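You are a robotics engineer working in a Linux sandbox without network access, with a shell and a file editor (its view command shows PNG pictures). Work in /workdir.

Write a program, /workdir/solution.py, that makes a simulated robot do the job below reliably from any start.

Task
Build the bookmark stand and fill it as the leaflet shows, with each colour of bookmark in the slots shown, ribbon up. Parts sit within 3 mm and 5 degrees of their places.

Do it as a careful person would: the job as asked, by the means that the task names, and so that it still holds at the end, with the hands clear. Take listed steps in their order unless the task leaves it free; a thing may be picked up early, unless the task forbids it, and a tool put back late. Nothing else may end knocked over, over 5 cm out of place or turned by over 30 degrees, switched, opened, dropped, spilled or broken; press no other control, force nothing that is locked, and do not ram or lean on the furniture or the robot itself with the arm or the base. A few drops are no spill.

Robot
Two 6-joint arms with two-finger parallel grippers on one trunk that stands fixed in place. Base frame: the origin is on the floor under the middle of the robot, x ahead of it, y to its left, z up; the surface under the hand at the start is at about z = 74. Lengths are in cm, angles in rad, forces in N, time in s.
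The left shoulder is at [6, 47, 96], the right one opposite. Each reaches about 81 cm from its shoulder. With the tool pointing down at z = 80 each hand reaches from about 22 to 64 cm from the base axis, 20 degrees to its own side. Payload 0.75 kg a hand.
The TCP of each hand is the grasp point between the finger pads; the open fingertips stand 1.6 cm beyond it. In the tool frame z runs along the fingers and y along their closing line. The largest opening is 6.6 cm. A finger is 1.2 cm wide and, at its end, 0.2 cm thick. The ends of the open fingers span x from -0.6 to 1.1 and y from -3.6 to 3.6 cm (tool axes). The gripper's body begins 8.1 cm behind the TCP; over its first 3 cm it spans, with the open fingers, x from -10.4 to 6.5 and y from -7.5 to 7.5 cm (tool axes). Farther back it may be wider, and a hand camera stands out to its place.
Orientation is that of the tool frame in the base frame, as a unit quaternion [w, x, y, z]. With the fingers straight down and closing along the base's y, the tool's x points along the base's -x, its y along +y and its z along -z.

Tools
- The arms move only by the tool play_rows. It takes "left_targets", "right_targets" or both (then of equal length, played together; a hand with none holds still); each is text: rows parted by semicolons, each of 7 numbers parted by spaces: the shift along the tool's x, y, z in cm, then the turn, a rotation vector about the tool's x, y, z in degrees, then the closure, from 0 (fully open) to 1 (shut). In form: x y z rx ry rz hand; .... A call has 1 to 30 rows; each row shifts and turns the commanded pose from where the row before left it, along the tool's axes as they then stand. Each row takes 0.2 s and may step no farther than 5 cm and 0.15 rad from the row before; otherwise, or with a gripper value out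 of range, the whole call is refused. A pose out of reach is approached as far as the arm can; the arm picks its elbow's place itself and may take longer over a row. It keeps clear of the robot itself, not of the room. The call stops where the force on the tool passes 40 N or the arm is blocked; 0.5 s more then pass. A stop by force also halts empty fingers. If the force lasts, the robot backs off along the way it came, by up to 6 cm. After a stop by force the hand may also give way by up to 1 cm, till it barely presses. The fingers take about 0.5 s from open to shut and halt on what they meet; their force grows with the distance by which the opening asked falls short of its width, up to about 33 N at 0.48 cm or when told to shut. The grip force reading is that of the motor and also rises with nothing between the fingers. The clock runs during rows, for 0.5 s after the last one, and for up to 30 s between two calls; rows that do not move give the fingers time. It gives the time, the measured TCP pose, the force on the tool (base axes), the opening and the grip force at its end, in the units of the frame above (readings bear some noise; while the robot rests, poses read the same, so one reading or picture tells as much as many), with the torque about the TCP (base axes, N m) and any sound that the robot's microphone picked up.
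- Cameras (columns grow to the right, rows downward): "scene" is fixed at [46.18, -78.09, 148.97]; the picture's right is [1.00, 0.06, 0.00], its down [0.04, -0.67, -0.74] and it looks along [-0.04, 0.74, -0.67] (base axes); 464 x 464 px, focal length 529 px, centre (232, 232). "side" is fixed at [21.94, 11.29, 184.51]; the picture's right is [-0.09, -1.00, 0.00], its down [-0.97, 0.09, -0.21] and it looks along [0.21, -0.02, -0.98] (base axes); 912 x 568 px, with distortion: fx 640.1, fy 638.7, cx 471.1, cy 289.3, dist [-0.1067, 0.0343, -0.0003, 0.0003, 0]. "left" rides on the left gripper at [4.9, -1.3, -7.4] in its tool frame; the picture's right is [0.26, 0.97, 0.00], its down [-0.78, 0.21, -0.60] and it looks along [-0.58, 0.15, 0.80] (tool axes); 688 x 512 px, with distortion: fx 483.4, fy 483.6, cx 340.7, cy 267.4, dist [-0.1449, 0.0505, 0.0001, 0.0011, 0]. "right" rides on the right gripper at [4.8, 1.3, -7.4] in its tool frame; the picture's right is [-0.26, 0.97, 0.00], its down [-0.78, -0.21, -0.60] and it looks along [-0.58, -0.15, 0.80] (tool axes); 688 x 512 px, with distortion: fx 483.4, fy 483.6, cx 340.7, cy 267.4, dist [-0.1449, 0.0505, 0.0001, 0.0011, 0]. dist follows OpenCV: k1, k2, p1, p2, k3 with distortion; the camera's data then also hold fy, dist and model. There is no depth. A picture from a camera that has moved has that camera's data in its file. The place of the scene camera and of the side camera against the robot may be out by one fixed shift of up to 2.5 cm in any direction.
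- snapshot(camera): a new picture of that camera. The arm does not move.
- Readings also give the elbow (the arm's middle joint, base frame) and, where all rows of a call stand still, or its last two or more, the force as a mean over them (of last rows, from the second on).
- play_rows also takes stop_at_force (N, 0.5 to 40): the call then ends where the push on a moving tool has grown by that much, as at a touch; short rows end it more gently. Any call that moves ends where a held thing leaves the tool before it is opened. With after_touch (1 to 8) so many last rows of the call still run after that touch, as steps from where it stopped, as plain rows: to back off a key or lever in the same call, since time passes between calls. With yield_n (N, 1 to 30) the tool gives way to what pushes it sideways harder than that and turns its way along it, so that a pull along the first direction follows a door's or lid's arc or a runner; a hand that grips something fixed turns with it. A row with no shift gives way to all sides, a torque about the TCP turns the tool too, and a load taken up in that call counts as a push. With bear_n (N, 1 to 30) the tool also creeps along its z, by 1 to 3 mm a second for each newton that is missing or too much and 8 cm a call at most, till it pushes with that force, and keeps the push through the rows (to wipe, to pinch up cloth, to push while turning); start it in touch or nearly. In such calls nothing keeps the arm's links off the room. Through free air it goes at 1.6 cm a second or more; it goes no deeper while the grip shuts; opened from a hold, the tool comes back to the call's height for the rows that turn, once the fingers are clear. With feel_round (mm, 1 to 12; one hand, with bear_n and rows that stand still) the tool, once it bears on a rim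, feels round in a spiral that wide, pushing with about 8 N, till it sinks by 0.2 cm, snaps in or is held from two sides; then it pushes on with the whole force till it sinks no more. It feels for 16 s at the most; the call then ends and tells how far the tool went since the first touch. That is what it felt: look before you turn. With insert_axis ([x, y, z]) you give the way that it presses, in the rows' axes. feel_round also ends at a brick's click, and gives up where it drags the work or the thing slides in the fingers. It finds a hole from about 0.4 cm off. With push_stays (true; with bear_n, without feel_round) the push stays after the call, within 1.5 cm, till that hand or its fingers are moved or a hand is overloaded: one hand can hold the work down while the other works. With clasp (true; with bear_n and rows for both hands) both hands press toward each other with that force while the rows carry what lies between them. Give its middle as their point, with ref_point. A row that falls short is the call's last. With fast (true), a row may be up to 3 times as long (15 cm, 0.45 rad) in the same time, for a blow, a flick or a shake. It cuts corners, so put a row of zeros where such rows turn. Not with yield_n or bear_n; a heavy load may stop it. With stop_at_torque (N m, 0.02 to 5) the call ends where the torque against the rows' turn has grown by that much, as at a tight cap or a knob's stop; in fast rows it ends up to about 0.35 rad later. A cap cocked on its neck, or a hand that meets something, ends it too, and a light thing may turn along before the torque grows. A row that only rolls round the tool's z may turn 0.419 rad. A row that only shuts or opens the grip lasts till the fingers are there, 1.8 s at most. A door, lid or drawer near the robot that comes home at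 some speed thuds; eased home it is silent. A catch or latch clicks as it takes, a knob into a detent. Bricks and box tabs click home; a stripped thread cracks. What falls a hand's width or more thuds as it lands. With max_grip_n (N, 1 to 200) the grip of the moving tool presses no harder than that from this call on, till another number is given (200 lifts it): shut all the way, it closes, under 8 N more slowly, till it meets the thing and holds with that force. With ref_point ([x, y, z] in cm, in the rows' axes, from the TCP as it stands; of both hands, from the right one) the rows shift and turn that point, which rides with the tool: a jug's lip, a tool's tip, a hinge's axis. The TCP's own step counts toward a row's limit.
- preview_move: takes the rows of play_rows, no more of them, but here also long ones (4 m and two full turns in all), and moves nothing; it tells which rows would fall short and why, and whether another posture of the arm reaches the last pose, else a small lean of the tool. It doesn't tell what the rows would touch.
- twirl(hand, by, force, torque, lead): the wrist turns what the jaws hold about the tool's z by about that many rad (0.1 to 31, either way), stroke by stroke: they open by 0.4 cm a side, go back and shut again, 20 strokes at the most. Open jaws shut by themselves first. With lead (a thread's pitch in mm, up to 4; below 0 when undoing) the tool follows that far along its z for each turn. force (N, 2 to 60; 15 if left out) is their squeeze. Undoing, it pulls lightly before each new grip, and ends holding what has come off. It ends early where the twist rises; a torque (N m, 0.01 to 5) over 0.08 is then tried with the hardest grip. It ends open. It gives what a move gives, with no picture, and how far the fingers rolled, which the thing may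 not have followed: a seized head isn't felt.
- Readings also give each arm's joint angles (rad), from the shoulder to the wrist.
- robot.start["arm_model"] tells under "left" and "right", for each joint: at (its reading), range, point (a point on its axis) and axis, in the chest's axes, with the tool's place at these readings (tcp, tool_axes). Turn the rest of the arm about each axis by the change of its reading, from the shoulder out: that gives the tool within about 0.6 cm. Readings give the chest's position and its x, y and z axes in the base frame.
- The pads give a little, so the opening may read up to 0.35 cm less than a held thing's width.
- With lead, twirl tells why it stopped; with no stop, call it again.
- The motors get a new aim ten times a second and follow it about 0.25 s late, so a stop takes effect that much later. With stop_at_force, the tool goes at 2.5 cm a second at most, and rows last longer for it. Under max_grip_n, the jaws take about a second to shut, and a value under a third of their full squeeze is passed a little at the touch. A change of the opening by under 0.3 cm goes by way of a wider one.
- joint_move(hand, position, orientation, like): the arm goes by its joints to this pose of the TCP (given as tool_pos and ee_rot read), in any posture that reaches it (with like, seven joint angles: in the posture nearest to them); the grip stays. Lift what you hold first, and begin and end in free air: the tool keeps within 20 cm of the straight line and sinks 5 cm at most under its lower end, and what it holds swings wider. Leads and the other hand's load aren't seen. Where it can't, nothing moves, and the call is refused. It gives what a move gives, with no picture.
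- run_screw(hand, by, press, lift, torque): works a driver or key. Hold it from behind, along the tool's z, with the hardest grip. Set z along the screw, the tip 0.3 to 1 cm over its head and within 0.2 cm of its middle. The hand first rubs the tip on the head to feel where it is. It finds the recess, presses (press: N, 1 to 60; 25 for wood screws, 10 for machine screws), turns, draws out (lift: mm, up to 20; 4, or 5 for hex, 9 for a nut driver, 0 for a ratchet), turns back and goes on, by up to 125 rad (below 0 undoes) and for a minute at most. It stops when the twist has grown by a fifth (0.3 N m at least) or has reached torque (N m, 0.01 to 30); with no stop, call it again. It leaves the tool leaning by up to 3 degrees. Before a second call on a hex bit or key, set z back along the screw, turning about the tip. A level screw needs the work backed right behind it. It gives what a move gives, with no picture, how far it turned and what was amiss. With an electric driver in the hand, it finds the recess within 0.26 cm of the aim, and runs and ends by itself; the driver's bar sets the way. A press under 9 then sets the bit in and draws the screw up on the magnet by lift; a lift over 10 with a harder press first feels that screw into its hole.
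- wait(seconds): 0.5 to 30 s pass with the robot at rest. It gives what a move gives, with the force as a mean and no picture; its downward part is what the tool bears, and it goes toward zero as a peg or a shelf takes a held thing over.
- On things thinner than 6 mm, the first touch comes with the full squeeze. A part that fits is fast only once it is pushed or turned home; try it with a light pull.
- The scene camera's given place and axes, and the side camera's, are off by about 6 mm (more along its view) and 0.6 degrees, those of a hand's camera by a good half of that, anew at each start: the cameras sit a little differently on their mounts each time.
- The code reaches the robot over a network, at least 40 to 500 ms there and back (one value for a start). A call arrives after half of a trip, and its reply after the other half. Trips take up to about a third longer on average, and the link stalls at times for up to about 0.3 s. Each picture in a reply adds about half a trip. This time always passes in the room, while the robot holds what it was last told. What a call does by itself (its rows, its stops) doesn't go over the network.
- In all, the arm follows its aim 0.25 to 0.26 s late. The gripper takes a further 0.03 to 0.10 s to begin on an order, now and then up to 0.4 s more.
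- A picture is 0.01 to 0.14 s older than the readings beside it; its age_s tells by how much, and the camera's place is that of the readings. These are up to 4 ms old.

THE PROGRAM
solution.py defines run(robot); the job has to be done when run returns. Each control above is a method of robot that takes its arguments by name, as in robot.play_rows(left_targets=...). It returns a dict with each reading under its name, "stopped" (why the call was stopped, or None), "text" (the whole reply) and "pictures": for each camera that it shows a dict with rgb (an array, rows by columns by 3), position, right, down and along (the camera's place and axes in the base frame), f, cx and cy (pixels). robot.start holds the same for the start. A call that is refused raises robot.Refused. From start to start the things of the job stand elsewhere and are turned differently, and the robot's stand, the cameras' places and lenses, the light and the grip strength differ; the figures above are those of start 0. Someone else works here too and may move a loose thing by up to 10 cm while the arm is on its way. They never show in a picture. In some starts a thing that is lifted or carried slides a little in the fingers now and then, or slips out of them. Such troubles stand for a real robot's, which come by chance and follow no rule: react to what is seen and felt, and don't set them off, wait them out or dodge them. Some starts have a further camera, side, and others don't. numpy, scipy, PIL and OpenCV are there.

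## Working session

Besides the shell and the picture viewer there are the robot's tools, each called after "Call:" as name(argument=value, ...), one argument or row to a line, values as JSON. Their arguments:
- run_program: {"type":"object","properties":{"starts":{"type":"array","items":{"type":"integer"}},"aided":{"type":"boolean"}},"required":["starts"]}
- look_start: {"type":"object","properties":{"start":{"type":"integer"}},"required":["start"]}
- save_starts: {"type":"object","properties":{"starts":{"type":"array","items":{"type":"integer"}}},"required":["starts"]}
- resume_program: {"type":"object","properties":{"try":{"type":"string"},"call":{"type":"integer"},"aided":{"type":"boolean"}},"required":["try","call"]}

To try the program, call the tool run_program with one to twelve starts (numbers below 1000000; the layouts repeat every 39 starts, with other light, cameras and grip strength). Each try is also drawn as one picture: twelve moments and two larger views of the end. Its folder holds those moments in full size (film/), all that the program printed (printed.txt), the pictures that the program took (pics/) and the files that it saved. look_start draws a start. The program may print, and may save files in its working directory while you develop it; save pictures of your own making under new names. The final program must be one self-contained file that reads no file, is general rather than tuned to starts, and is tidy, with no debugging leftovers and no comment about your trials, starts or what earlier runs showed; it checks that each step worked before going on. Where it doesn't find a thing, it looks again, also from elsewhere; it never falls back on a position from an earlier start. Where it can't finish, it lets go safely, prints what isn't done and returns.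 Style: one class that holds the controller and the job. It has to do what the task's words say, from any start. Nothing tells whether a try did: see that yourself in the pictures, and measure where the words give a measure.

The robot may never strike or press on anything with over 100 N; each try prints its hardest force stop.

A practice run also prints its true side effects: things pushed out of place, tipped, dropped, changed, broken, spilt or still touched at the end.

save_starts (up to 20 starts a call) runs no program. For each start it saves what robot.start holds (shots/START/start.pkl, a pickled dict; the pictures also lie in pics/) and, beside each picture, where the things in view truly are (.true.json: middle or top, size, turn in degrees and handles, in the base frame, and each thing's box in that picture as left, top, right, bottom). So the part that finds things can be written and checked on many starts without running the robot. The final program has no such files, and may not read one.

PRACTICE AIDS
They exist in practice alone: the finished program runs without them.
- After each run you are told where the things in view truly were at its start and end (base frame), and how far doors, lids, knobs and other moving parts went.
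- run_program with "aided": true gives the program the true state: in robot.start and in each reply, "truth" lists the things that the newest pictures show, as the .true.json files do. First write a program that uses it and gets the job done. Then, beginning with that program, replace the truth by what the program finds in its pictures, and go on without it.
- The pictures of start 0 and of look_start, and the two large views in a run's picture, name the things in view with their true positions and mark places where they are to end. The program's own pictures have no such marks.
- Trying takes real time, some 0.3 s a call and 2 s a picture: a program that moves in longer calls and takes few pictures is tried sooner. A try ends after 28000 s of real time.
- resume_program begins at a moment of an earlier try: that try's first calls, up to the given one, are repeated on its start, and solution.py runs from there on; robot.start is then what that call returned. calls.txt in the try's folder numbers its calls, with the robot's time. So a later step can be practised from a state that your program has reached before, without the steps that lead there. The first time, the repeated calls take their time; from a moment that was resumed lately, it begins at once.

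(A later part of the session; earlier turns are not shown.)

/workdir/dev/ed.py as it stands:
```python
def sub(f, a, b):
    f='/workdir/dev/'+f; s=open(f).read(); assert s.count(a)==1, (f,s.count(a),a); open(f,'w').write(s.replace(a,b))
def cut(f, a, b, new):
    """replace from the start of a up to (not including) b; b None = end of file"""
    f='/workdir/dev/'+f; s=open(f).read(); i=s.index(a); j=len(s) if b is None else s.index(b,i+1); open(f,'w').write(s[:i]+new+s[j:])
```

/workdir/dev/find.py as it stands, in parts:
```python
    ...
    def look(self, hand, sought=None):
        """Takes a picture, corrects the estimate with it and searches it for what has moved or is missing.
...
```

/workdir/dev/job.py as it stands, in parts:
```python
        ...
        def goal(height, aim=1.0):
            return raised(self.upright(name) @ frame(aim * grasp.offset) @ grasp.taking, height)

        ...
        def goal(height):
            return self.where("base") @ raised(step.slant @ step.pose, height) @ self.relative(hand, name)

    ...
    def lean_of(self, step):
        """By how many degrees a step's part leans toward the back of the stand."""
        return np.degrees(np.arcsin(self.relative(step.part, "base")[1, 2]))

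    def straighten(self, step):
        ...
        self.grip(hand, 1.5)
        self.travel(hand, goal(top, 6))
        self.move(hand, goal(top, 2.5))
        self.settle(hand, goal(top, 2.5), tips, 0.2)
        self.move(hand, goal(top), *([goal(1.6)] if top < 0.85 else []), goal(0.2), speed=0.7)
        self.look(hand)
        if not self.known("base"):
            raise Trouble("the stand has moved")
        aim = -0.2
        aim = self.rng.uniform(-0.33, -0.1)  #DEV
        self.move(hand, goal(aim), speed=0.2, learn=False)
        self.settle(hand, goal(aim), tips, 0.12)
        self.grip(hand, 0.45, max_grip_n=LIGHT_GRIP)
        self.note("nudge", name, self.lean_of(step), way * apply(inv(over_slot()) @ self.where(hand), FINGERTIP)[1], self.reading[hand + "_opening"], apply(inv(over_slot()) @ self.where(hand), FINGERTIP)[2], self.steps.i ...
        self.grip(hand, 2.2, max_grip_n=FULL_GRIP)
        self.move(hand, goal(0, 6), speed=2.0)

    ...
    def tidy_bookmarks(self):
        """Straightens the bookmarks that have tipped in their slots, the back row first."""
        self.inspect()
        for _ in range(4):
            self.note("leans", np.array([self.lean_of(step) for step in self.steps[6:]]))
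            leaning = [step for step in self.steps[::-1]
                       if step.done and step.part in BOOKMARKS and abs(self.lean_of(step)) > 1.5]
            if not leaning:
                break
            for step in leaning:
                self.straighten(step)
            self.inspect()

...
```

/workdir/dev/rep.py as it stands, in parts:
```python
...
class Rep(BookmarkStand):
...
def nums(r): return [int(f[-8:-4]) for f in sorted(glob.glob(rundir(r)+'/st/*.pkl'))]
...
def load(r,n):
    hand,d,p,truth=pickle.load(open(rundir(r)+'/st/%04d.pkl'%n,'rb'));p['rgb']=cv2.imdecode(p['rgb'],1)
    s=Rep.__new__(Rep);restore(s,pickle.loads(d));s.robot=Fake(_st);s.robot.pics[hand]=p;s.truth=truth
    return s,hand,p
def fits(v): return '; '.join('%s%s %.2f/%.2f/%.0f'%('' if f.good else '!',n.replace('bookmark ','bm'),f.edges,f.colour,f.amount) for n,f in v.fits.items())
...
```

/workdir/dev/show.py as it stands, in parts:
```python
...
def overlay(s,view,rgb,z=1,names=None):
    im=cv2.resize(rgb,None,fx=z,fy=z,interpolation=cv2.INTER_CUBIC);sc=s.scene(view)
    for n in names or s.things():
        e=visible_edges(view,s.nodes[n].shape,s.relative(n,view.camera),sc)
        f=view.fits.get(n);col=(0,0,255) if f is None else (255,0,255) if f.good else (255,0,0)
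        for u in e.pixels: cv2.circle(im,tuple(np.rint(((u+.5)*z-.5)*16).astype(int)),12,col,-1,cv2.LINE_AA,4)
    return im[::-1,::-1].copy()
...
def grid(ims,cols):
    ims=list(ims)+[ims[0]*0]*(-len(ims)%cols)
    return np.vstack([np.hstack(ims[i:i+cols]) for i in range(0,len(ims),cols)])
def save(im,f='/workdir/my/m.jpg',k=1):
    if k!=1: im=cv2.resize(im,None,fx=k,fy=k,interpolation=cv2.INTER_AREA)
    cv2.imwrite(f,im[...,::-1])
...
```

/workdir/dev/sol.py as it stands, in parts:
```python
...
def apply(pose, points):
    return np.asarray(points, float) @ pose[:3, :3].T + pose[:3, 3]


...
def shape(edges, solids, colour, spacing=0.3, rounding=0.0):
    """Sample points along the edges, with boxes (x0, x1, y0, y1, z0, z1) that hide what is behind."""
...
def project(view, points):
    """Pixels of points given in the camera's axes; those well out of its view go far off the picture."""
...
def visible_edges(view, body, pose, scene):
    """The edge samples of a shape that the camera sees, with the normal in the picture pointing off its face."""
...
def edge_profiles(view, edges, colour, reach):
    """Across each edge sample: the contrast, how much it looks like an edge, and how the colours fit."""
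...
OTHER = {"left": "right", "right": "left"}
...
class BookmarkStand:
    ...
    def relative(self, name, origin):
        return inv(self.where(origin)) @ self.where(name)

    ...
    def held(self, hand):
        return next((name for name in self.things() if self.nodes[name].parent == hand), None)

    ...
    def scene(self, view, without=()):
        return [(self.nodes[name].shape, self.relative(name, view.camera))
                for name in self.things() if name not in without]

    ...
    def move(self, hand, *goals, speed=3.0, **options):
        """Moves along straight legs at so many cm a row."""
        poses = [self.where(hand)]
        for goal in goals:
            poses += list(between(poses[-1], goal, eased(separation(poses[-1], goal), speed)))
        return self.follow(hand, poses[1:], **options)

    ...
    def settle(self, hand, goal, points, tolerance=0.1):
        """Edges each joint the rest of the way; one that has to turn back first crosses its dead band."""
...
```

```bash
cd /workdir/dev; python3 - <<'E'
from ed import *
sub('job.py','''        aim = -0.2
        aim = self.rng.uniform(-0.33, -0.1)  #DEV
        self.move(hand, goal(aim), speed=0.2, learn=False)
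        self.settle(hand, goal(aim), tips, 0.12)
''','''        self.move(hand, goal(-0.3), speed=0.2, learn=False)
        self.settle(hand, goal(-0.3), tips, 0.12)
''')
sub('job.py','abs(self.lean_of(step)) > 1.5]','abs(self.lean_of(step)) > 1.9]')
E
cat d4.py; python3 d4.py 027
```

```text
import glob,re,sys,numpy as np
np.set_printoptions(precision=2,suppress=True,linewidth=200)
def arr(l): return np.array(re.search(r'\[([^\]]*)\]',l).group(1).split(),float)
R={}
for f in sorted(sum((glob.glob('/workdir/runs/%s_*/log.txt'%r) for r in sys.argv[1:]),[])):
    st=None
    for l in open(f):
        m=re.search(r'\| grasp (\w+).*\] (-?\d+) (\S+)',l)
        if m: kind=m.group(1)
        if '| settled' in l: st=arr(l)
        elif '| entry' in l: g=float(l.split()[2]);en=arr(l)
        elif '| seen' in l and st is not None:
            se=arr(l);R.setdefault((kind,g),[]).append([*(st[:2]+st[3:5])/2,*(en[:2]+en[3:5])/2,*(se[:2]+se[3:5])/2,max(se[2],se[5])<g-.2]);st=None
for k,v in R.items():
    v=np.array(v);ok=v[:,-1]>0
    print(k,'%d/%d'%(ok.sum(),len(v)),'ok mean',v[ok,:6].mean(0),'sd',v[ok,:6].std(0),'| fail rms',np.sqrt((v[~ok,:6]**2).mean(0)) if (~ok).any() else '')
('side', 1.0) 14/26 ok mean [ 0.01 -0.01 -0.03 -0.01 -0.01  0.01] sd [0.06 0.07 0.06 0.05 0.07 0.05] | fail rms [0.05 0.09 0.15 0.21 0.15 0.22]
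('back', 2.4) 7/7 ok mean [-0.03  0.02 -0.01 -0.05 -0.   -0.03] sd [0.09 0.06 0.06 0.08 0.06 0.06] | fail rms 
('back', 1.0) 7/9 ok mean [ 0.   -0.02 -0.01  0.05 -0.02  0.04] sd [0.06 0.05 0.09 0.06 0.07 0.04] | fail rms [0.05 0.12 0.18 0.01 0.25 0.04]
('rail', 1.6) 15/15 ok mean [-0.01  0.24  0.03  0.16  0.02  0.15] sd [0.09 0.22 0.11 0.18 0.11 0.19] | fail rms 
('rail', 0.8) 15/29 ok mean [0.   0.13 0.05 0.06 0.04 0.07] sd [0.06 0.15 0.08 0.1  0.07 0.11] | fail rms [0.05 0.2  0.18 0.17 0.17 0.16]
('sign', 2.2) 7/7 ok mean [-0.03  0.03 -0.07 -0.02 -0.05 -0.02] sd [0.07 0.07 0.06 0.11 0.05 0.1 ] | fail rms 
('sign', 1.0) 7/9 ok mean [ 0.01  0.01 -0.04  0.04 -0.02  0.04] sd [0.07 0.07 0.08 0.06 0.07 0.06] | fail rms [0.01 0.01 0.04 0.07 0.08 0.05]
('bookmark', 1.5) 56/126 ok mean [0.01 0.01 0.   0.02 0.   0.02] sd [0.09 0.08 0.1  0.08 0.08 0.08] | fail rms [0.09 0.1  0.28 0.18 0.2  0.18]
```

```bash
cd /workdir/dev; for s in 23 25 27 29 30 31 32; do echo -n "$s: "; awk '/STEP/{if(n)printf "%d ",n;n=0} /\| entry/{n++} END{print ""}' /workdir/runs/027_start$s/log.txt; done; ./lg 027_32 | awk '$1>=385 && $1<=500' | grep -v "refit" | cut -c1-110 | head -75
```

```text
23: 5 3 2 2 6 2 1 1 1 1 1 2 2 2 
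25: 1 1 2 2 2 2 1 1 1 17 2 1 1 1 
27: 1 1 2 7 4 2 1 1 1 1 1 1 1 1 
29: 1 2 2 3 2 2 3 1 2 1 1 2 1 1 
30: 1 1 2 2 2 2 1 1 1 1 1 1 1 1 
31: 1 5 2 4 2 4 2 1 1 1 8 17 2 1 
32: 2 1 4 2 4 2 1 1 3 19 1 1 2 1 
385 seen [-.31 .32 1.55 -.31 .3 1.52]
389 settled [.07 -.05 1.92 .07 -.04 1.93]
390 entry 1.5 [-.2 .24 1.34 -.2 .25 1.32] [.6, 1.3, 7.6]
391 seen [-.08 .27 1.35 -.08 .27 1.35]
396 hover [-.34 .3 2.19 -.34 .28 2.18] [.06 .07 .06 .34 .28 .58]
397 settled [-.07 .06 1.98 -.07 -.01 1.95]
398 entry 1.5 [-.28 .06 1.59 -.28 .03 1.54] [-2.2, -3.4, 7.3]
399 seen [-.07 0. 1.45 -.07 -.02 1.46]
402 settled [-.05 -.05 1.86 -.05 -.08 1.86]
403 entry 1.5 [-.33 .17 1.58 -.33 .17 1.54] [.4, 1.2, 7.9]
404 seen [-.11 .12 1.45 -.11 .12 1.45]
410 settled [-.02 .14 2.04 -.02 .19 2.03]
411 entry 1.5 [-.12 .14 1.34 -.12 .15 1.32] [1.1, .2, 6.6]
413 seen [-.04 .24 1.29 -.04 .24 1.32]
419 settled [-.09 .04 2.11 -.09 .07 2.09]
420 entry 1.5 [-.3 .15 1.51 -.3 .13 1.46] [-1.6, -2.7, 7.1]
421 seen [-.2 .11 1.42 -.2 .11 1.41]
424 settled [.12 -.1 1.72 .12 -.11 1.73]
425 entry 1.5 [-.19 .12 1.52 -.19 .11 1.48] [-.3, -1.7, 7.7]
427 seen [-.05 .19 1.32 -.05 .17 1.34]
431 settled [.06 .06 1.9 .06 .09 1.9]
432 entry 1.5 [-.01 .23 1.26 -.01 .22 1.25] [1.1, .5, 3.5]
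433 seen [.01 .23 1.32 .01 .22 1.3]
438 hover [-.18 .18 2.21 -.18 .17 2.18] [.05 .06 .05 .32 .26 .51]
439 settled [.02 -.15 1.83 .02 -.15 1.84]
440 entry 1.5 [-.19 -0. 1.47 -.19 .03 1.46] [.2, .3, 7.5]
442 seen [.02 .22 1.48 .02 .22 1.54]
448 settled [-.05 -.04 1.92 -.06 .01 1.91]
449 entry 1.5 [-.22 .1 1.46 -.22 .1 1.43] [1.1, 1.7, 8.9]
450 seen [-.02 .07 1.38 -.02 .07 1.41]
454 settled [-.02 -.01 1.94 -.02 -.03 1.92]
455 entry 1.5 [-.13 .03 1.36 -.13 .04 1.34] [2.4, .4, 8.6]
457 seen [-.07 .08 1.4 -.07 .1 1.41]
461 settled [.02 .13 1.84 .02 .15 1.83]
462 entry 1.5 [-.08 -.02 1.44 -.08 0. 1.43] [.4, -2.2, 6.3]
464 seen [-.07 .08 1.4 -.07 .1 1.4]
468 settled [-.1 .08 1.97 -.1 .11 1.96]
469 entry 1.5 [-.17 -.05 1.33 -.17 -.04 1.32] [1.7, .6, 5.2]
471 seen [-.05 .08 1.35 -.05 .09 1.38]
475 settled [.1 -.05 1.94 .1 -.03 1.94]
476 entry 1.5 [-.08 .18 1.5 -.08 .18 1.48] [-.4, -.2, 9.1]
478 seen [.14 .16 1.33 .14 .16 1.39]
480 TROUBLE the bookmark 6 does not go in
486 in hand [1.49 .12 -.05 -.52 -6.07 .43]
489 hover [-.01 -.1 2.04 -.01 -.08 2.05] [.06 .07 .06 .35 .31 .49]
489 settled [-.01 -.1 2.04 -.01 -.08 2.05]
490 entry 1.5 [-.15 -.05 1.24 -.15 -.05 1.23] [.7, 1.2, 4.2]
492 seen [-.11 -.05 .98 -.11 -.04 .98]
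493 down [-.03 -.02 -.05 -.03 -.01 -.05] [1.2, 1.4, 2.3]
494 seen [.02 -.01 .01 .02 .01 .02]
498 PLACED blue bookmark of the front row [.02 -.01 .06 .78 .12 .25]
498 STEP yellow bookmark of the back row
498 grasp bookmark 1 .25 [0. 0. 12.2] -25 -91.443 .0
```

```bash
cd /workdir/dev; cat show.py | sed -n 1,30p; for s in 25 31; do ./lg 027_$s "STEP\|grasp book" | tail -18 | cut -c1-70 | tr '\n' ';'; echo; done
```

```text
from sol import *
def overlay(s,view,rgb,z=1,names=None):
    im=cv2.resize(rgb,None,fx=z,fy=z,interpolation=cv2.INTER_CUBIC);sc=s.scene(view)
    for n in names or s.things():
        e=visible_edges(view,s.nodes[n].shape,s.relative(n,view.camera),sc)
        f=view.fits.get(n);col=(0,0,255) if f is None else (255,0,255) if f.good else (255,0,0)
        for u in e.pixels: cv2.circle(im,tuple(np.rint(((u+.5)*z-.5)*16).astype(int)),12,col,-1,cv2.LINE_AA,4)
    return im[::-1,::-1].copy()
def dots(im,uv,col=(255,0,255),z=1,r=12):
    for u in uv: cv2.circle(im,tuple(np.rint(((u+.5)*z-.5)*16).astype(int)),r,col,-1,cv2.LINE_AA,4)
    return im
def grid(ims,cols):
    ims=list(ims)+[ims[0]*0]*(-len(ims)%cols)
    return np.vstack([np.hstack(ims[i:i+cols]) for i in range(0,len(ims),cols)])
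def save(im,f='/workdir/my/m.jpg',k=1):
    if k!=1: im=cv2.resize(im,None,fx=k,fy=k,interpolation=cv2.INTER_AREA)
    cv2.imwrite(f,im[...,::-1])
class Fake:
    def __init__(s,start): s.start=start;s.pics=dict(start['pictures'])
    def snapshot(s,camera): return dict(pictures={camera:s.pics[camera]})
def plot(series,w=1000,h=150,label=''):
    im=np.full((h,w,3),255,np.uint8);lo=min(np.min(s) for s in series);hi=max(np.max(s) for s in series)+1e-9
    for s,c in zip(series,[(0,0,0),(255,0,0),(0,0,255),(0,160,0)]):
        p=np.c_[np.linspace(5,w-5,len(s)),h-5-(np.array(s)-lo)/(hi-lo)*(h-10)];cv2.polylines(im,[(p*16).astype(np.int32)],False,c,1,cv2.LINE_AA,4)
    cv2.putText(im,'%s %.2f..%.2f'%(label,lo,hi),(5,14),0,.45,(0,0,0));im[-1]=128;return im
219 STEP green bookmark of the front row;219 grasp bookmark 7 .028 [0. 0. 12.2] -15 -88.648 .0;247 STEP pink bookmark of the front row;247 grasp bookmark 5 .0 [0. 0. 12.2] -10 -88.869 .0;277 STEP yellow bookmark of the front row;277 grasp bookmark 8 .0 [0. 0. 12.2] -10 -88.953 .0;306 STEP blue bookmark of the front row;306 grasp bookmark 6 .0 [0. 0. 12.2] -10 -89.067 .0;459 STEP yellow bookmark of the back row;459 grasp bookmark 1 .25 [0. 0. 12.2] -25 -89.159 .0;495 STEP blue bookmark of the back row;495 grasp bookmark 3 .0 [0. 0. 12.2] -10 -89.238 .0;524 STEP green bookmark of the back row;524 grasp bookmark 2 .0 [0. 0. 12.2] -10 -89.23 .0;552 STEP pink bookmark of the back row;552 grasp bookmark 4 .0 [0. 0. 12.2] -10 90.913 .0;584 STEP tidy_bookmarks;756 STEP retire;
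271 STEP green bookmark of the front row;271 grasp bookmark 2 .111 [0. 0. 12.2] -20 -88.65 .0;303 STEP pink bookmark of the front row;303 grasp bookmark 4 .0 [0. 0. 12.2] -10 -88.534 .0;328 STEP yellow bookmark of the front row;328 grasp bookmark 1 .0 [0. 0. 12.2] -10 -88.475 .0;353 STEP blue bookmark of the front row;353 grasp bookmark 3 .0 [0. 0. 12.2] -10 -88.427 .0;378 STEP yellow bookmark of the back row;378 grasp bookmark 8 .25 [0. 0. 12.2] -25 -88.456 .0;460 STEP blue bookmark of the back row;460 grasp bookmark 6 .028 [0. 0. 12.2] -15 -88.507 .0;607 STEP green bookmark of the back row;607 grasp bookmark 7 .0 [0. 0. 12.2] -10 -88.479 .0;642 STEP pink bookmark of the back row;642 grasp bookmark 5 .0 [0. 0. 12.2] -10 -88.595 .0;668 STEP tidy_bookmarks;886 STEP retire;
```

```bash
cd /workdir/dev; cat > foot.py <<'E'
"""foot.py RUN:N ... : zoomed crops round the held part's foot in the eye's next picture after call N"""
from rep import *
Rep.loud=False;ims=[]
for a in sys.argv[1:]:
    if ':' in a: r,a=a.split(':')
    for n in nums(r):
        if n<=int(a): continue
        s,hand,p=load(r,n)
        if not s.held(hand): break
    v=s.look(hand);name=s.held(OTHER[hand]);z=3
    u=project(v,apply(s.relative(name,v.camera),np.array([(0,0,1.)])))[0]
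    im=overlay(s,v,p['rgb'],z);H,W=im.shape[:2];cx,cy=int(W-u[0]*z),int(H-u[1]*z)
    im=np.pad(im,((200,200),(200,200),(0,0)))[cy+20:cy+380,cx+20:cx+380].copy();cv2.putText(im,'%s:%d'%(r,n),(5,18),0,.55,(0,255,255),2);ims.append(im)
    print(n,np.round(s.relative(v.camera,name)[:3,3]),fits(Record(fits={k:f for k,f in v.fits.items() if k==name or k[:4]=='rail'})))
save(grid(ims,min(3,len(ims))))
E
OMP_NUM_THREADS=1 python3 foot.py 027_32:398 449 462 027_25:345 375 410; ./lg 027_25 | awk '$1>=306 && $1<=459' | grep  "seen\|in hand\|PLACED" | awk '{printf "%s %s %s %s %s; ",$1,$3,$4,$5,($2=="in"?$6 " " $7 " " $8 " " $9:"")}'; echo; ./lg 027_31 | awk '$1>=378 && $1<=607' | grep  "seen\|in hand" | awk '{printf "%s %s %s %s %s; ",$1,$3,$4,$5,($2=="in"?$6 " " $7 " " $8 " " $9:"")}'
```

```text
399 [-15. -19.  21.] rail 2 0.77/0.71/98; bm6 0.71/0.66/86; rail 1 0.87/0.53/31
450 [-15. -19.  21.] rail 2 0.80/0.80/99; bm6 0.77/0.66/86; rail 1 0.81/0.54/30
464 [-15. -19.  21.] rail 2 0.84/0.78/100; bm6 0.77/0.62/86; rail 1 0.82/0.56/30
351 [-15. -18.  21.] rail 2 0.80/0.66/103; bm6 0.86/0.49/84; rail 1 0.60/0.49/22
376 [-15. -18.  21.] rail 2 0.79/0.65/104; bm6 0.83/0.49/84; rail 1 0.68/0.52/22
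412 [-15. -18.  20.] rail 2 0.80/0.67/104; bm6 0.83/0.52/86; rail 1 0.80/0.65/25
306 yellow bookmark of ; 321 hand [.42 .26 .15 1.02 -1.63 -.34]; 328 [-.24 .23 1.55 ; 335 [-.13 .22 1.48 ; 343 [-.3 .22 1.58 ; 351 [-.16 .16 1.6 ; 360 [-.1 .24 1.56 ; 368 [-.26 .17 1.48 ; 376 [-.15 .19 1.56 ; 383 [-.15 .07 1.5 ; 389 [-.16 .34 1.48 ; 395 [-.15 .19 1.47 ; 402 [-.28 .11 1.63 ; 410 [.06 .08 1.56 ; 421 [-.18 .1 1.69 ; 427 [-.03 -.03 1.58 ; 434 [-.09 .1 1.69 ; 442 [-.05 .15 1.64 ; 451 [-.02 .04 1.01 ; 453 [.09 .2 .41 ; 457 blue bookmark of ; 459 blue bookmark of ; 
395 hand [.07 -.05 .12 -.18 -.48 -.11]; 401 [-.3 .16 1.85 ; 409 [-.11 .08 1.35 ; 416 [-.23 .16 1.37 ; 425 [-.26 .12 1.4 ; 433 [-.26 .03 1.69 ; 441 [-.16 .13 1.43 ; 449 [-.25 -.05 1.41 ; 454 [.02 .09 .96 ; 456 [-.17 .17 .08 ; 475 hand [-.01 -.12 -.07 -.42 -.47 -.12]; 481 [-.37 .29 1.58 ; 488 [-.22 .16 1.52 ; 494 [-.19 .3 1.55 ; 502 [-.4 .21 1.56 ; 507 [-.23 .47 1.56 ; 512 [-.28 .09 1.43 ; 523 [-.27 .2 1.54 ; 530 [-.21 .09 1.49 ; 536 [-.42 .35 1.49 ; 544 [-.3 .13 1.4 ; 552 [-.37 .12 1.5 ; 559 [-.27 .15 1.48 ; 571 [-.12 .24 1.42 ; 578 [-.14 .1 1.37 ; 587 [-.15 .24 1.42 ; 596 [-.17 .12 1.4 ; 601 [.07 .03 .85 ; 603 [.05 0. -.09 ; 
```

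View /workdir/my/m.jpg

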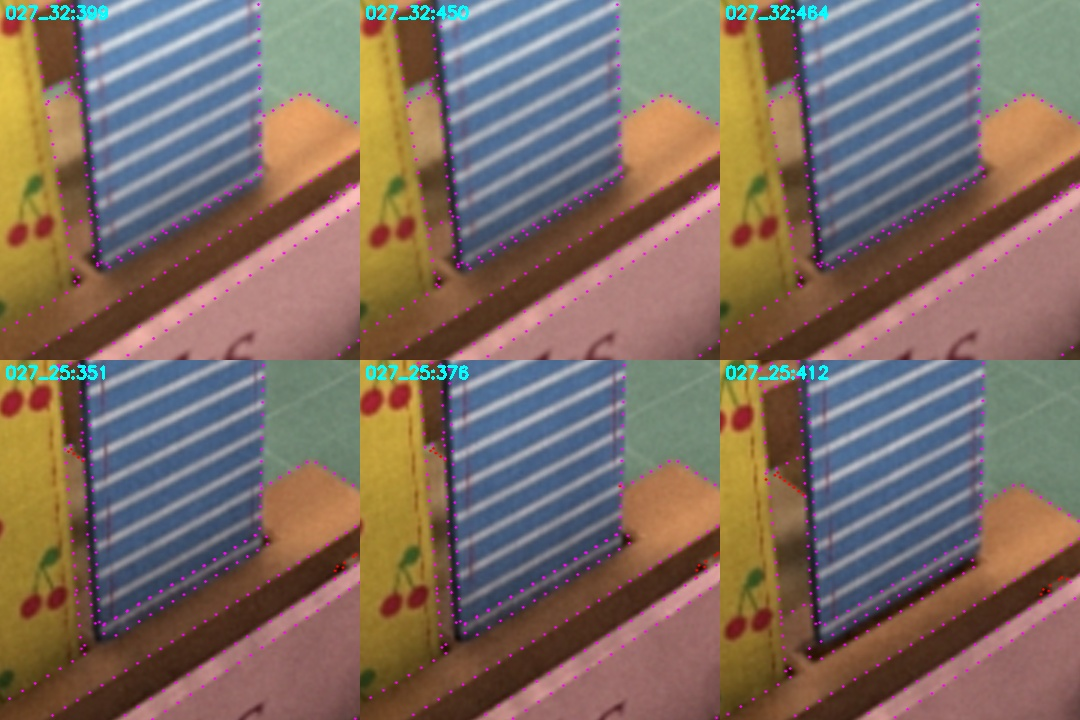

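```bash
cd /workdir/dev; sed -n 1,218p vis.py
```

```text
from parts import *
#---
# ---------------------------------------------------------------- pictures

# Each material is a stretch in (log red/green, log blue/green), from pale to deep, and a width.
MAT = np.array([-0.223, -0.154], np.float32)
COLOURS = {
    "mat": ((-0.27, -0.15), (-0.19, -0.15), 0.05),
    "white": ((-0.07, -0.13), (0.05, -0.09), 0.06),
    "grey": ((-0.1, -0.13), (0.05, -0.07), 0.12),
    "pine": ((-0.01, -0.25), (0.2, -0.48), 0.075),
    "ply": ((0.08, -0.3), (0.26, -0.6), 0.075),
    "orange": ((0.29, -0.35), (0.55, -0.7), 0.07),
    "rose": ((0.16, -0.06), (0.4, -0.03), 0.07),
    "sky": ((-0.06, 0.02), (-0.14, 0.16), 0.06),
    "green": ((-0.17, -0.19), (-0.52, -0.17), 0.07),
    "pink": ((0.17, -0.05), (0.62, 0.13), 0.08),
    "yellow": ((0.08, -0.7), (0.13, -1.5), 0.11),
    "blue": ((-0.18, 0.07), (-0.44, 0.32), 0.08),
}
BLOOM = 0.5  # pixels by which blur and exposure may swell or shrink an outline


def likeness(chroma, colour):
    """From 0 to 1, how well chroma values fit a colour, or any of several parted by spaces. Glare fits all by half."""
    best = 0.6 * chroma[..., 2] * (colour != "mat")
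    for name in colour.split():
        pale, deep, width = (np.float32(value) for value in COLOURS[name])
        run, offset = deep - pale, chroma[..., :2] - pale
        offset = offset - np.clip(offset @ run / (run @ run), 0, 1)[..., None] * run
        best = np.maximum(best, np.exp(-0.5 * (offset[..., 0] ** 2 + offset[..., 1] ** 2) / width ** 2))
    return best


def camera_pose(picture):
    axes = np.array([picture["right"], picture["down"], picture["along"]]).T
    return frame(picture["position"], Rotation.from_matrix(axes).as_matrix())


def develop(picture, cast):
    """Shading, chroma and the robot's dark parts; the mat's known colour gives the colour cast."""
    rgb = picture["rgb"].astype(np.float32)
    soft = cv2.GaussianBlur(rgb, (0, 0), 1.2)
    logs = np.log(soft + 2)
    chroma = logs[..., ::2] - logs[..., 1:2]
    lit = (soft[::4, ::4, 1] > 75) & (soft[::4, ::4, 1] < 245)
    some, greens = chroma[::4, ::4][lit], soft[::4, ::4, 1][lit]
    middle, light = (MAT, 140.0) if cast is None else (MAT + cast.tint, cast.light)
    for radius in (0.13, 0.09, 0.05) if cast is None else (0.06, 0.04):
        near = norm(some - middle, axis=1) < radius
        if near.sum() > 1500:
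            middle, light = np.median(some[near], 0), np.median(greens[near])
    chroma = chroma - (middle - MAT)
    dark = (soft[..., 1] < 0.58 * light) & (norm(chroma - np.float32([-0.02, -0.1]), axis=2) < 0.15)
    dark = cv2.morphologyEx(dark.astype(np.uint8), cv2.MORPH_CLOSE, np.ones((5, 5)))
    _, labels, stats, _ = cv2.connectedComponentsWithStats(cv2.morphologyEx(dark, cv2.MORPH_OPEN, np.ones((9, 9))))
    covered = ((stats[:, 4] > 5000)[labels] & (labels > 0)).astype(np.uint8)
    glare = np.clip((soft.min(2) - 200) / 30, 0, 1)
    return Record(shade=cv2.GaussianBlur(16 * np.sqrt(rgb), (0, 0), 0.8), chroma=np.dstack([chroma, glare]),
                  covered=covered, cast=Record(tint=middle - MAT, light=light),
                  focal=np.array([picture["f"], picture.get("fy", picture["f"])]),
                  centre=np.array([picture["cx"], picture["cy"]]), size=np.array(rgb.shape[1::-1]),
                  distortion=picture.get("dist", np.zeros(5)))


def project(view, points):
    """Pixels of points given in the camera's axes; those well out of its view go far off the picture."""
    depth = np.maximum(points[..., 2], 1e-3)
    x, y = np.clip(points[..., 0] / depth, -2, 2), np.clip(points[..., 1] / depth, -2, 2)
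    k1, k2, p1, p2 = view.distortion[:4]
    r2 = x * x + y * y
    gain = 1 + k1 * r2 + k2 * r2 * r2 + 2 * p1 * y + 2 * p2 * x
    return np.stack([x * gain + p2 * r2, y * gain + p1 * r2], -1) * view.focal + view.centre


def in_picture(view, pixels, border=3):
    return ((pixels > border) & (pixels < view.size - 1 - border)).all(-1)


def pick(image, pixels):
    index = np.clip(np.rint(pixels).astype(int), 0, np.array(image.shape[1::-1]) - 1)
    return image[index[..., 1], index[..., 0]]


def hidden(points, scene):
    """Which points lie behind a solid of the scene, a list of shapes and poses in the camera's axes."""
    behind = np.zeros(len(points), bool)
    for body, pose in scene:
        if not len(body.low):
            continue
        eye, rays = inv(pose)[:3, 3], points @ pose[:3, :3] + 1e-9
        index = np.arange(len(points))
        for low, high in ((body.low.min(0)[None], body.high.max(0)[None]), (body.low + 0.02, body.high - 0.02)):
            a, b = (low - eye) / rays[index, None], (high - eye) / rays[index, None]
            enter, leave = np.minimum(a, b).max(2), np.maximum(a, b).min(2)
            index = index[((enter < leave) & (enter < 1) & (leave > 0)).any(1)]
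        behind[index] = True
    return behind


def visible_edges(view, body, pose, scene):
    """The edge samples of a shape that the camera sees, with the normal in the picture pointing off its face."""
    sight = inv(pose)[:3, 3] - body.points
    sight /= norm(sight, axis=1)[:, None]
    first, second = (sight * body.first).sum(1), (sight * body.second).sum(1)
    outline = np.minimum(first, second) < 0.02
    bulge = np.where(outline[:, None], np.abs(second)[:, None] * body.first + np.abs(first)[:, None] * body.second,
                     body.first + body.second)
    bulge /= norm(bulge, axis=1)[:, None] + 1e-9
    points = apply(pose, body.points + body.rounding * (bulge - body.first - body.second))
    pixels = project(view, points)
    turned_up = ((np.where(body.convex, np.maximum(first, second), np.minimum(first, second)) > 0.02)
                 & (np.abs((sight * body.along).sum(1)) < 0.995))
    index = np.flatnonzero(turned_up & in_picture(view, pixels) & (pick(view.covered, pixels) == 0))
    share = len(index) / max(turned_up.sum(), 1)
    index = index[~hidden(points[index], scene)]
    points, pixels = points[index], pixels[index]
    slope = np.stack([project(view, points + 1e-3 * axis) - pixels for axis in np.eye(3)], 2) * 1e3
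    along = np.einsum("nij,nj->ni", slope, body.along[index] @ pose[:3, :3].T)
    length = norm(along, axis=1)
    normal = along[:, ::-1] * (-1, 1) / length[:, None]
    gradient = np.einsum("nij,ni->nj", slope, normal)
    off_face = np.where((first > second)[index, None], body.second[index], body.first[index]) @ pose[:3, :3].T
    sign = np.where((gradient * off_face).sum(1) < 0, -1, 1)[:, None]
    return Record(points=points, pixels=pixels, normal=normal * sign, gradient=gradient * sign,
                  outline=outline[index], share=share,
                  weight=body.weight[index] * np.minimum(1, length / 15))


def edge_profiles(view, edges, colour, reach):
    """Across each edge sample: the contrast, how much it looks like an edge, and how the colours fit."""
    steps = np.arange(-reach - 3, reach + 4)[None, :, None]
    line = edges.pixels[:, None] + steps * edges.normal[:, None]
    along = (edges.normal[:, ::-1] * (-1, 1))[:, None]

    def read(image, shift=0):
        return cv2.remap(image, (line + shift * along).astype(np.float32), None, cv2.INTER_LINEAR,
                         borderMode=cv2.BORDER_REPLICATE)

    before, after = read(view.shade, -1.5), read(view.shade, 1.5)
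    mean = (before + read(view.shade) + after) / 3
    contrast = norm(mean[:, 4:-2] - mean[:, 2:-4], axis=2) / 2
    clean = np.maximum(contrast - 0.4 * norm(before - after, axis=2)[:, 3:-3], 0)
    strength = 0.7 * clean ** 2 / (clean ** 2 + 4) + 0.3 * clean / (clean + 12)
    strength[(pick(view.covered, line) > 0)[:, 3:-3] | ~in_picture(view, line)[:, 3:-3]] = 0.15
    like = likeness(read(view.chroma), colour)
    inner, outer = np.maximum(like[:, :-6], like[:, 1:-5]), like[:, 6:]
    return contrast, strength, strength * (0.3 + 0.7 * inner) * (1 - 0.4 * outer * edges.outline[:, None]), inner


def scatter_search(appeal, weight, slopes, doubt, offset, rng):
    """The twist within the doubt that puts most edge samples on edges, by ever narrower random draws."""
    reach = appeal.shape[1] // 2
    some = rng.permutation(len(appeal))[:350]
    appeal, slopes = appeal[some].astype(np.float32), slopes[some]
    weight = weight[some] * min(weight.sum(), 80) / weight[some].sum()
    rows, firmness = np.arange(len(some)) * appeal.shape[1], inv(doubt)
    best, cloud = -offset[None], 1.5 * doubt
    for blur in reach / 9 * 0.7 ** np.arange(7):
        draws = best[rng.integers(len(best), size=1000)] + rng.normal(size=(1000, 6)) @ np.linalg.cholesky(cloud).T
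        draws[:len(best)] = best
        columns = np.clip(draws @ slopes.T + reach + 0.5, 0, 2 * reach).astype(np.int32)
        score = cv2.GaussianBlur(appeal, (0, 1), max(blur, 0.6)).ravel()[rows + columns] @ weight
        score -= 0.25 * (((draws + offset) @ firmness) * (draws + offset)).sum(1)
        best = draws[np.argsort(-score)[:30]]
        cloud = 0.6 * np.cov(best.T) + 0.04 * cloud
    return best[0]


def fit_edges(view, members, pose, doubt, scene, rng):
    """Fits a rigid group of shapes, expected at a pose in the camera's axes, to the picture's edges."""
    offset, fit = np.zeros(6), None
    for stage in range(5):
        placed = [(body, pose @ twist(offset) @ local) for body, local in members]
        groups = [(body, visible_edges(view, body, where, scene + placed)) for body, where in placed]
        groups = [(body, edges) for body, edges in groups if len(edges.points)]
        if sum(edges.weight.sum() for _, edges in groups) < 6:
            return None
        points, gradient, weight, outline = (np.concatenate([getattr(edges, key) for _, edges in groups])
                                             for key in ("points", "gradient", "weight", "outline"))
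        slopes = np.hstack([gradient, np.cross(points, gradient)]) @ adjoint(pose @ twist(offset))
        blur = np.percentile(np.sqrt(((slopes @ doubt) * slopes).sum(1)), 90)
        wide = stage == 0 and blur > 1.2 or stage == 1 and blur > 8
        reach = int(np.clip(3.5 * blur, 6, 14 if stage else 100)) if wide else 3
        contrast, strength, appeal, inner = (np.concatenate(part) for part in zip(
            *(edge_profiles(view, edges, body.colour, reach) for body, edges in groups)))
        if wide:
            narrowed = doubt if stage == 0 else inv(inv(doubt) + slopes.T @ slopes / (6 * len(slopes)))
            step = scatter_search(appeal, weight, slopes, narrowed, 0 * offset, rng)
            offset = untwist(twist(offset) @ twist(step))
            continue
        peaks = (contrast[:, 1:-1] >= contrast[:, 2:]) & (contrast[:, 1:-1] > contrast[:, :-2])
        rows = np.arange(len(peaks))
        at = 1 + np.argmax(peaks * appeal[:, 1:-1] * np.exp(-np.arange(1 - reach, reach) ** 2 / 8), 1)
        found = peaks[rows, at - 1]
        low, top, high = (contrast[rows, at + k] for k in (-1, 0, 1))
        miss = np.where(found, at - reach + 0.5 * (low - high) / np.minimum(low - 2 * top + high, -1e-6), 0)
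        step = np.zeros(6)
        for width in (1.5, 1.0, 0.8, 0.8):
            trust = weight * found * appeal[rows, at] / (1 + ((miss - slopes @ step) / width) ** 2) ** 2
            swelling = trust * outline / np.sqrt(trust @ outline + BLOOM ** -2)
            pull = slopes.T * trust - np.outer(slopes.T @ swelling, swelling)
            information = pull @ slopes
            step = np.linalg.solve(information + inv(doubt), pull @ miss - inv(doubt) @ offset)
        offset = untwist(twist(offset) @ twist(step))
        on_edge = found & (strength[rows, at] > 0.3) & (np.abs(miss - slopes @ step) < 1.1)
        settled = fit is not None or np.abs(slopes @ step).max() < 0.7
        across = weight[:, None] * slopes[:, :3] ** 2 / (slopes[:, :3] ** 2).sum(1)[:, None]
        fit = Record(pose=pose @ twist(offset), information=information, amount=weight.sum(),
                     weakest=((on_edge @ across + 1.5) / (across.sum(0) + 3)).min(),
                     edges=np.average(on_edge, weights=weight), colour=np.average(inner[:, reach], weights=weight),
                     share=sum(edges.share for _, edges in groups) / len(members),
                     surprise=np.sqrt(offset @ inv(doubt) @ offset))
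        if settled:
            break
    return fit
```

```bash
cd /workdir/dev; cat > d12.py <<'E'
import glob,re,sys,numpy as np
def arr(l): return np.array(re.search(r'\[([^\]]*)\]',l).group(1).split(),float)
R={};D={}
for f in sorted(sum((glob.glob('/workdir/runs/%s_*/log.txt'%r) for r in sys.argv[1:]),[])):
    st=None
    for l in open(f):
        m=re.search(r'\| grasp (\w+)',l)
        if m: kind=m.group(1)
        if '| entry' in l: g=float(l.split()[2]);st='e';F=eval(l[l.rindex('['):])[2]
        elif '| down' in l: st='d';F=eval(l[l.rindex('['):])[2]
        elif '| seen' in l:
            se=arr(l);z=max(se[2],se[5])
            if st=='e': R.setdefault((kind,g),[]).append((z-g,F))
            else: D.setdefault(kind,[]).append((z,F,f[14:25]+':'+l.split('|')[0]))
for k,v in R.items(): print(k,' '.join('%.2f(%.0f)'%x for x in sorted(v) if -.42<x[0]<-.12).replace('-0.','.'))
for k,v in D.items(): print(k,len(v),[('%.2f'%x[0],x[1],x[2]) for x in sorted(v) if x[0]>.35 or x[1]>12])
E
python3 d12.py 024 027
```

```text
('side', 1.0) .39(2) .39(3) .39(4) .39(4) .38(2) .37(2) .35(3) .34(3) .27(6) .21(6) .21(7) .17(4) .15(8) .14(9)
('back', 2.4) .39(2) .37(2) .34(2) .32(2) .28(1) .27(3) .25(3)
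('back', 1.0) .41(1) .41(2) .34(1) .31(2) .28(3)
('rail', 1.6) .41(2) .38(1) .38(1) .38(1) .35(2) .34(2) .33(1) .33(1) .33(2) .30(1) .30(2) .29(1) .24(2) .23(2)
('rail', 0.8) .41(1) .39(1) .39(3) .38(1) .38(2) .36(1) .34(3) .31(0) .30(2) .24(3) .24(4) .23(5) .16(2) .15(1) .14(1) .14(5) .13(2)
('sign', 2.2) .36(2) .35(3) .34(2) .27(3) .19(3) .18(2)
('sign', 1.0) .40(3) .31(2) .30(1) .28(2) .27(1) .23(3)
('bookmark', 1.5) .42(1) .42(1) .42(2) .42(2) .42(2) .42(3) .41(0) .41(2) .40(2) .40(3) .39(-0) .39(0) .39(1) .39(1) .38(0) .38(0) .38(2) .38(3) .37(1) .37(2) .37(3) .36(3) .35(1) .35(6) .34(3) .33(1) .33(2) .32(2) .32(3) .32(3) .30(0) .30(0) .30(6) .29(4) .28(1) .28(3) .27(0) .27(1) .25(3) .25(3) .24(2) .24(6) .21(1) .20(-0) .18(2) .18(4) .18(7) .17(1) .16(0) .16(0) .16(8) .15(2) .15(4) .15(8) .14(1) .13(0) .12(5) .12(6)
side 30 [('0.42', -2.3, '024_start14:52')]
back 15 []
rail 27 [('0.50', 3.0, '027_start27:133')]
sign 13 []
bookmark 111 [('0.41', 10.0, '024_start17:415'), ('0.51', 11.1, '027_start25:453'), ('0.70', 9.6, '024_start21:484'), ('0.78', 8.6, '024_start21:495'), ('0.84', 10.9, '024_start21:466'), ('0.85', 11.6, '024_start21:505'), ('0.90', 14.6, '024_start21:455'), ('1.10', 12.4, '024_start21:442'), ('1.14', 13.3, '024_start17:510')]
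```

```bash
cd /workdir/dev; cat > d13.py <<'E'
from rep import *
Rep.loud=False
for a in sys.argv[1:]:
    r,n=a.split(':');n=min(nums(r),key=lambda m:abs(m-int(n)));s,hand,p=load(r,n);name=s.held(OTHER[hand]);v=s.look(hand)
    e=visible_edges(v,s.nodes[name].shape,s.relative(name,v.camera),s.scene(v))
    loc=apply(inv(s.relative(name,v.camera)),e.points);m=(loc[:,2]<.1)&(abs(loc[:,0])<2.1)
    c,st,ap,inn=edge_profiles(v,e,'blue',10)
    print(n,m.sum(),e.weight[m].sum(),e.weight.sum());print(' c',c[m].mean(0).round(0));print(' a',ap[m].mean(0).round(1));print(' i',inn[m].mean(0).round(1))
E
OMP_NUM_THREADS=1 python3 d13.py 027_25:351 027_25:320 027_32:399
```

```text
351 14 11.649421301627262 84.36112707912908
 c [ 4.  7. 16. 17.  7. 19. 20. 10.  3.  6. 14. 11.  9. 19. 15. 11. 12. 10.  7.  5.  4.]
 a [0.1 0.3 0.5 0.4 0.3 0.4 0.3 0.3 0.2 0.3 0.5 0.5 0.4 0.4 0.3 0.2 0.3 0.2 0.2 0.2 0.1]
 i [0.4 0.5 0.5 0.5 0.5 0.4 0.3 0.2 0.4 0.4 0.5 0.4 0.4 0.3 0.1 0.  0.  0.  0.  0.  0. ]
320 14 11.037763635902488 84.09369861067063
 c [11. 13. 22. 14.  4.  5. 16. 22.  8. 15. 22. 14. 17. 18. 11.  6.  3.  2.  3.  9. 18.]
 a [0.3 0.3 0.4 0.3 0.2 0.4 0.6 0.6 0.4 0.4 0.4 0.3 0.3 0.5 0.4 0.2 0.1 0.  0.  0.1 0.2]
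 i [0.6 0.5 0.5 0.4 0.5 0.6 0.7 0.7 0.7 0.6 0.4 0.1 0.2 0.4 0.5 0.4 0.1 0.  0.  0.  0. ]
399 14 11.605760819081777 85.63429615484597
 c [16.  9. 14. 20. 14.  5.  5. 12. 11.  7. 15. 17. 13. 13. 12.  8.  5.  5.  5.  4.  2.]
 a [0.4 0.3 0.4 0.4 0.4 0.3 0.3 0.5 0.5 0.4 0.5 0.4 0.4 0.3 0.3 0.2 0.2 0.2 0.2 0.1 0. ]
 i [0.6 0.6 0.5 0.5 0.5 0.5 0.5 0.6 0.6 0.6 0.5 0.4 0.2 0.2 0.1 0.  0.  0.  0.  0.  0. ]
```

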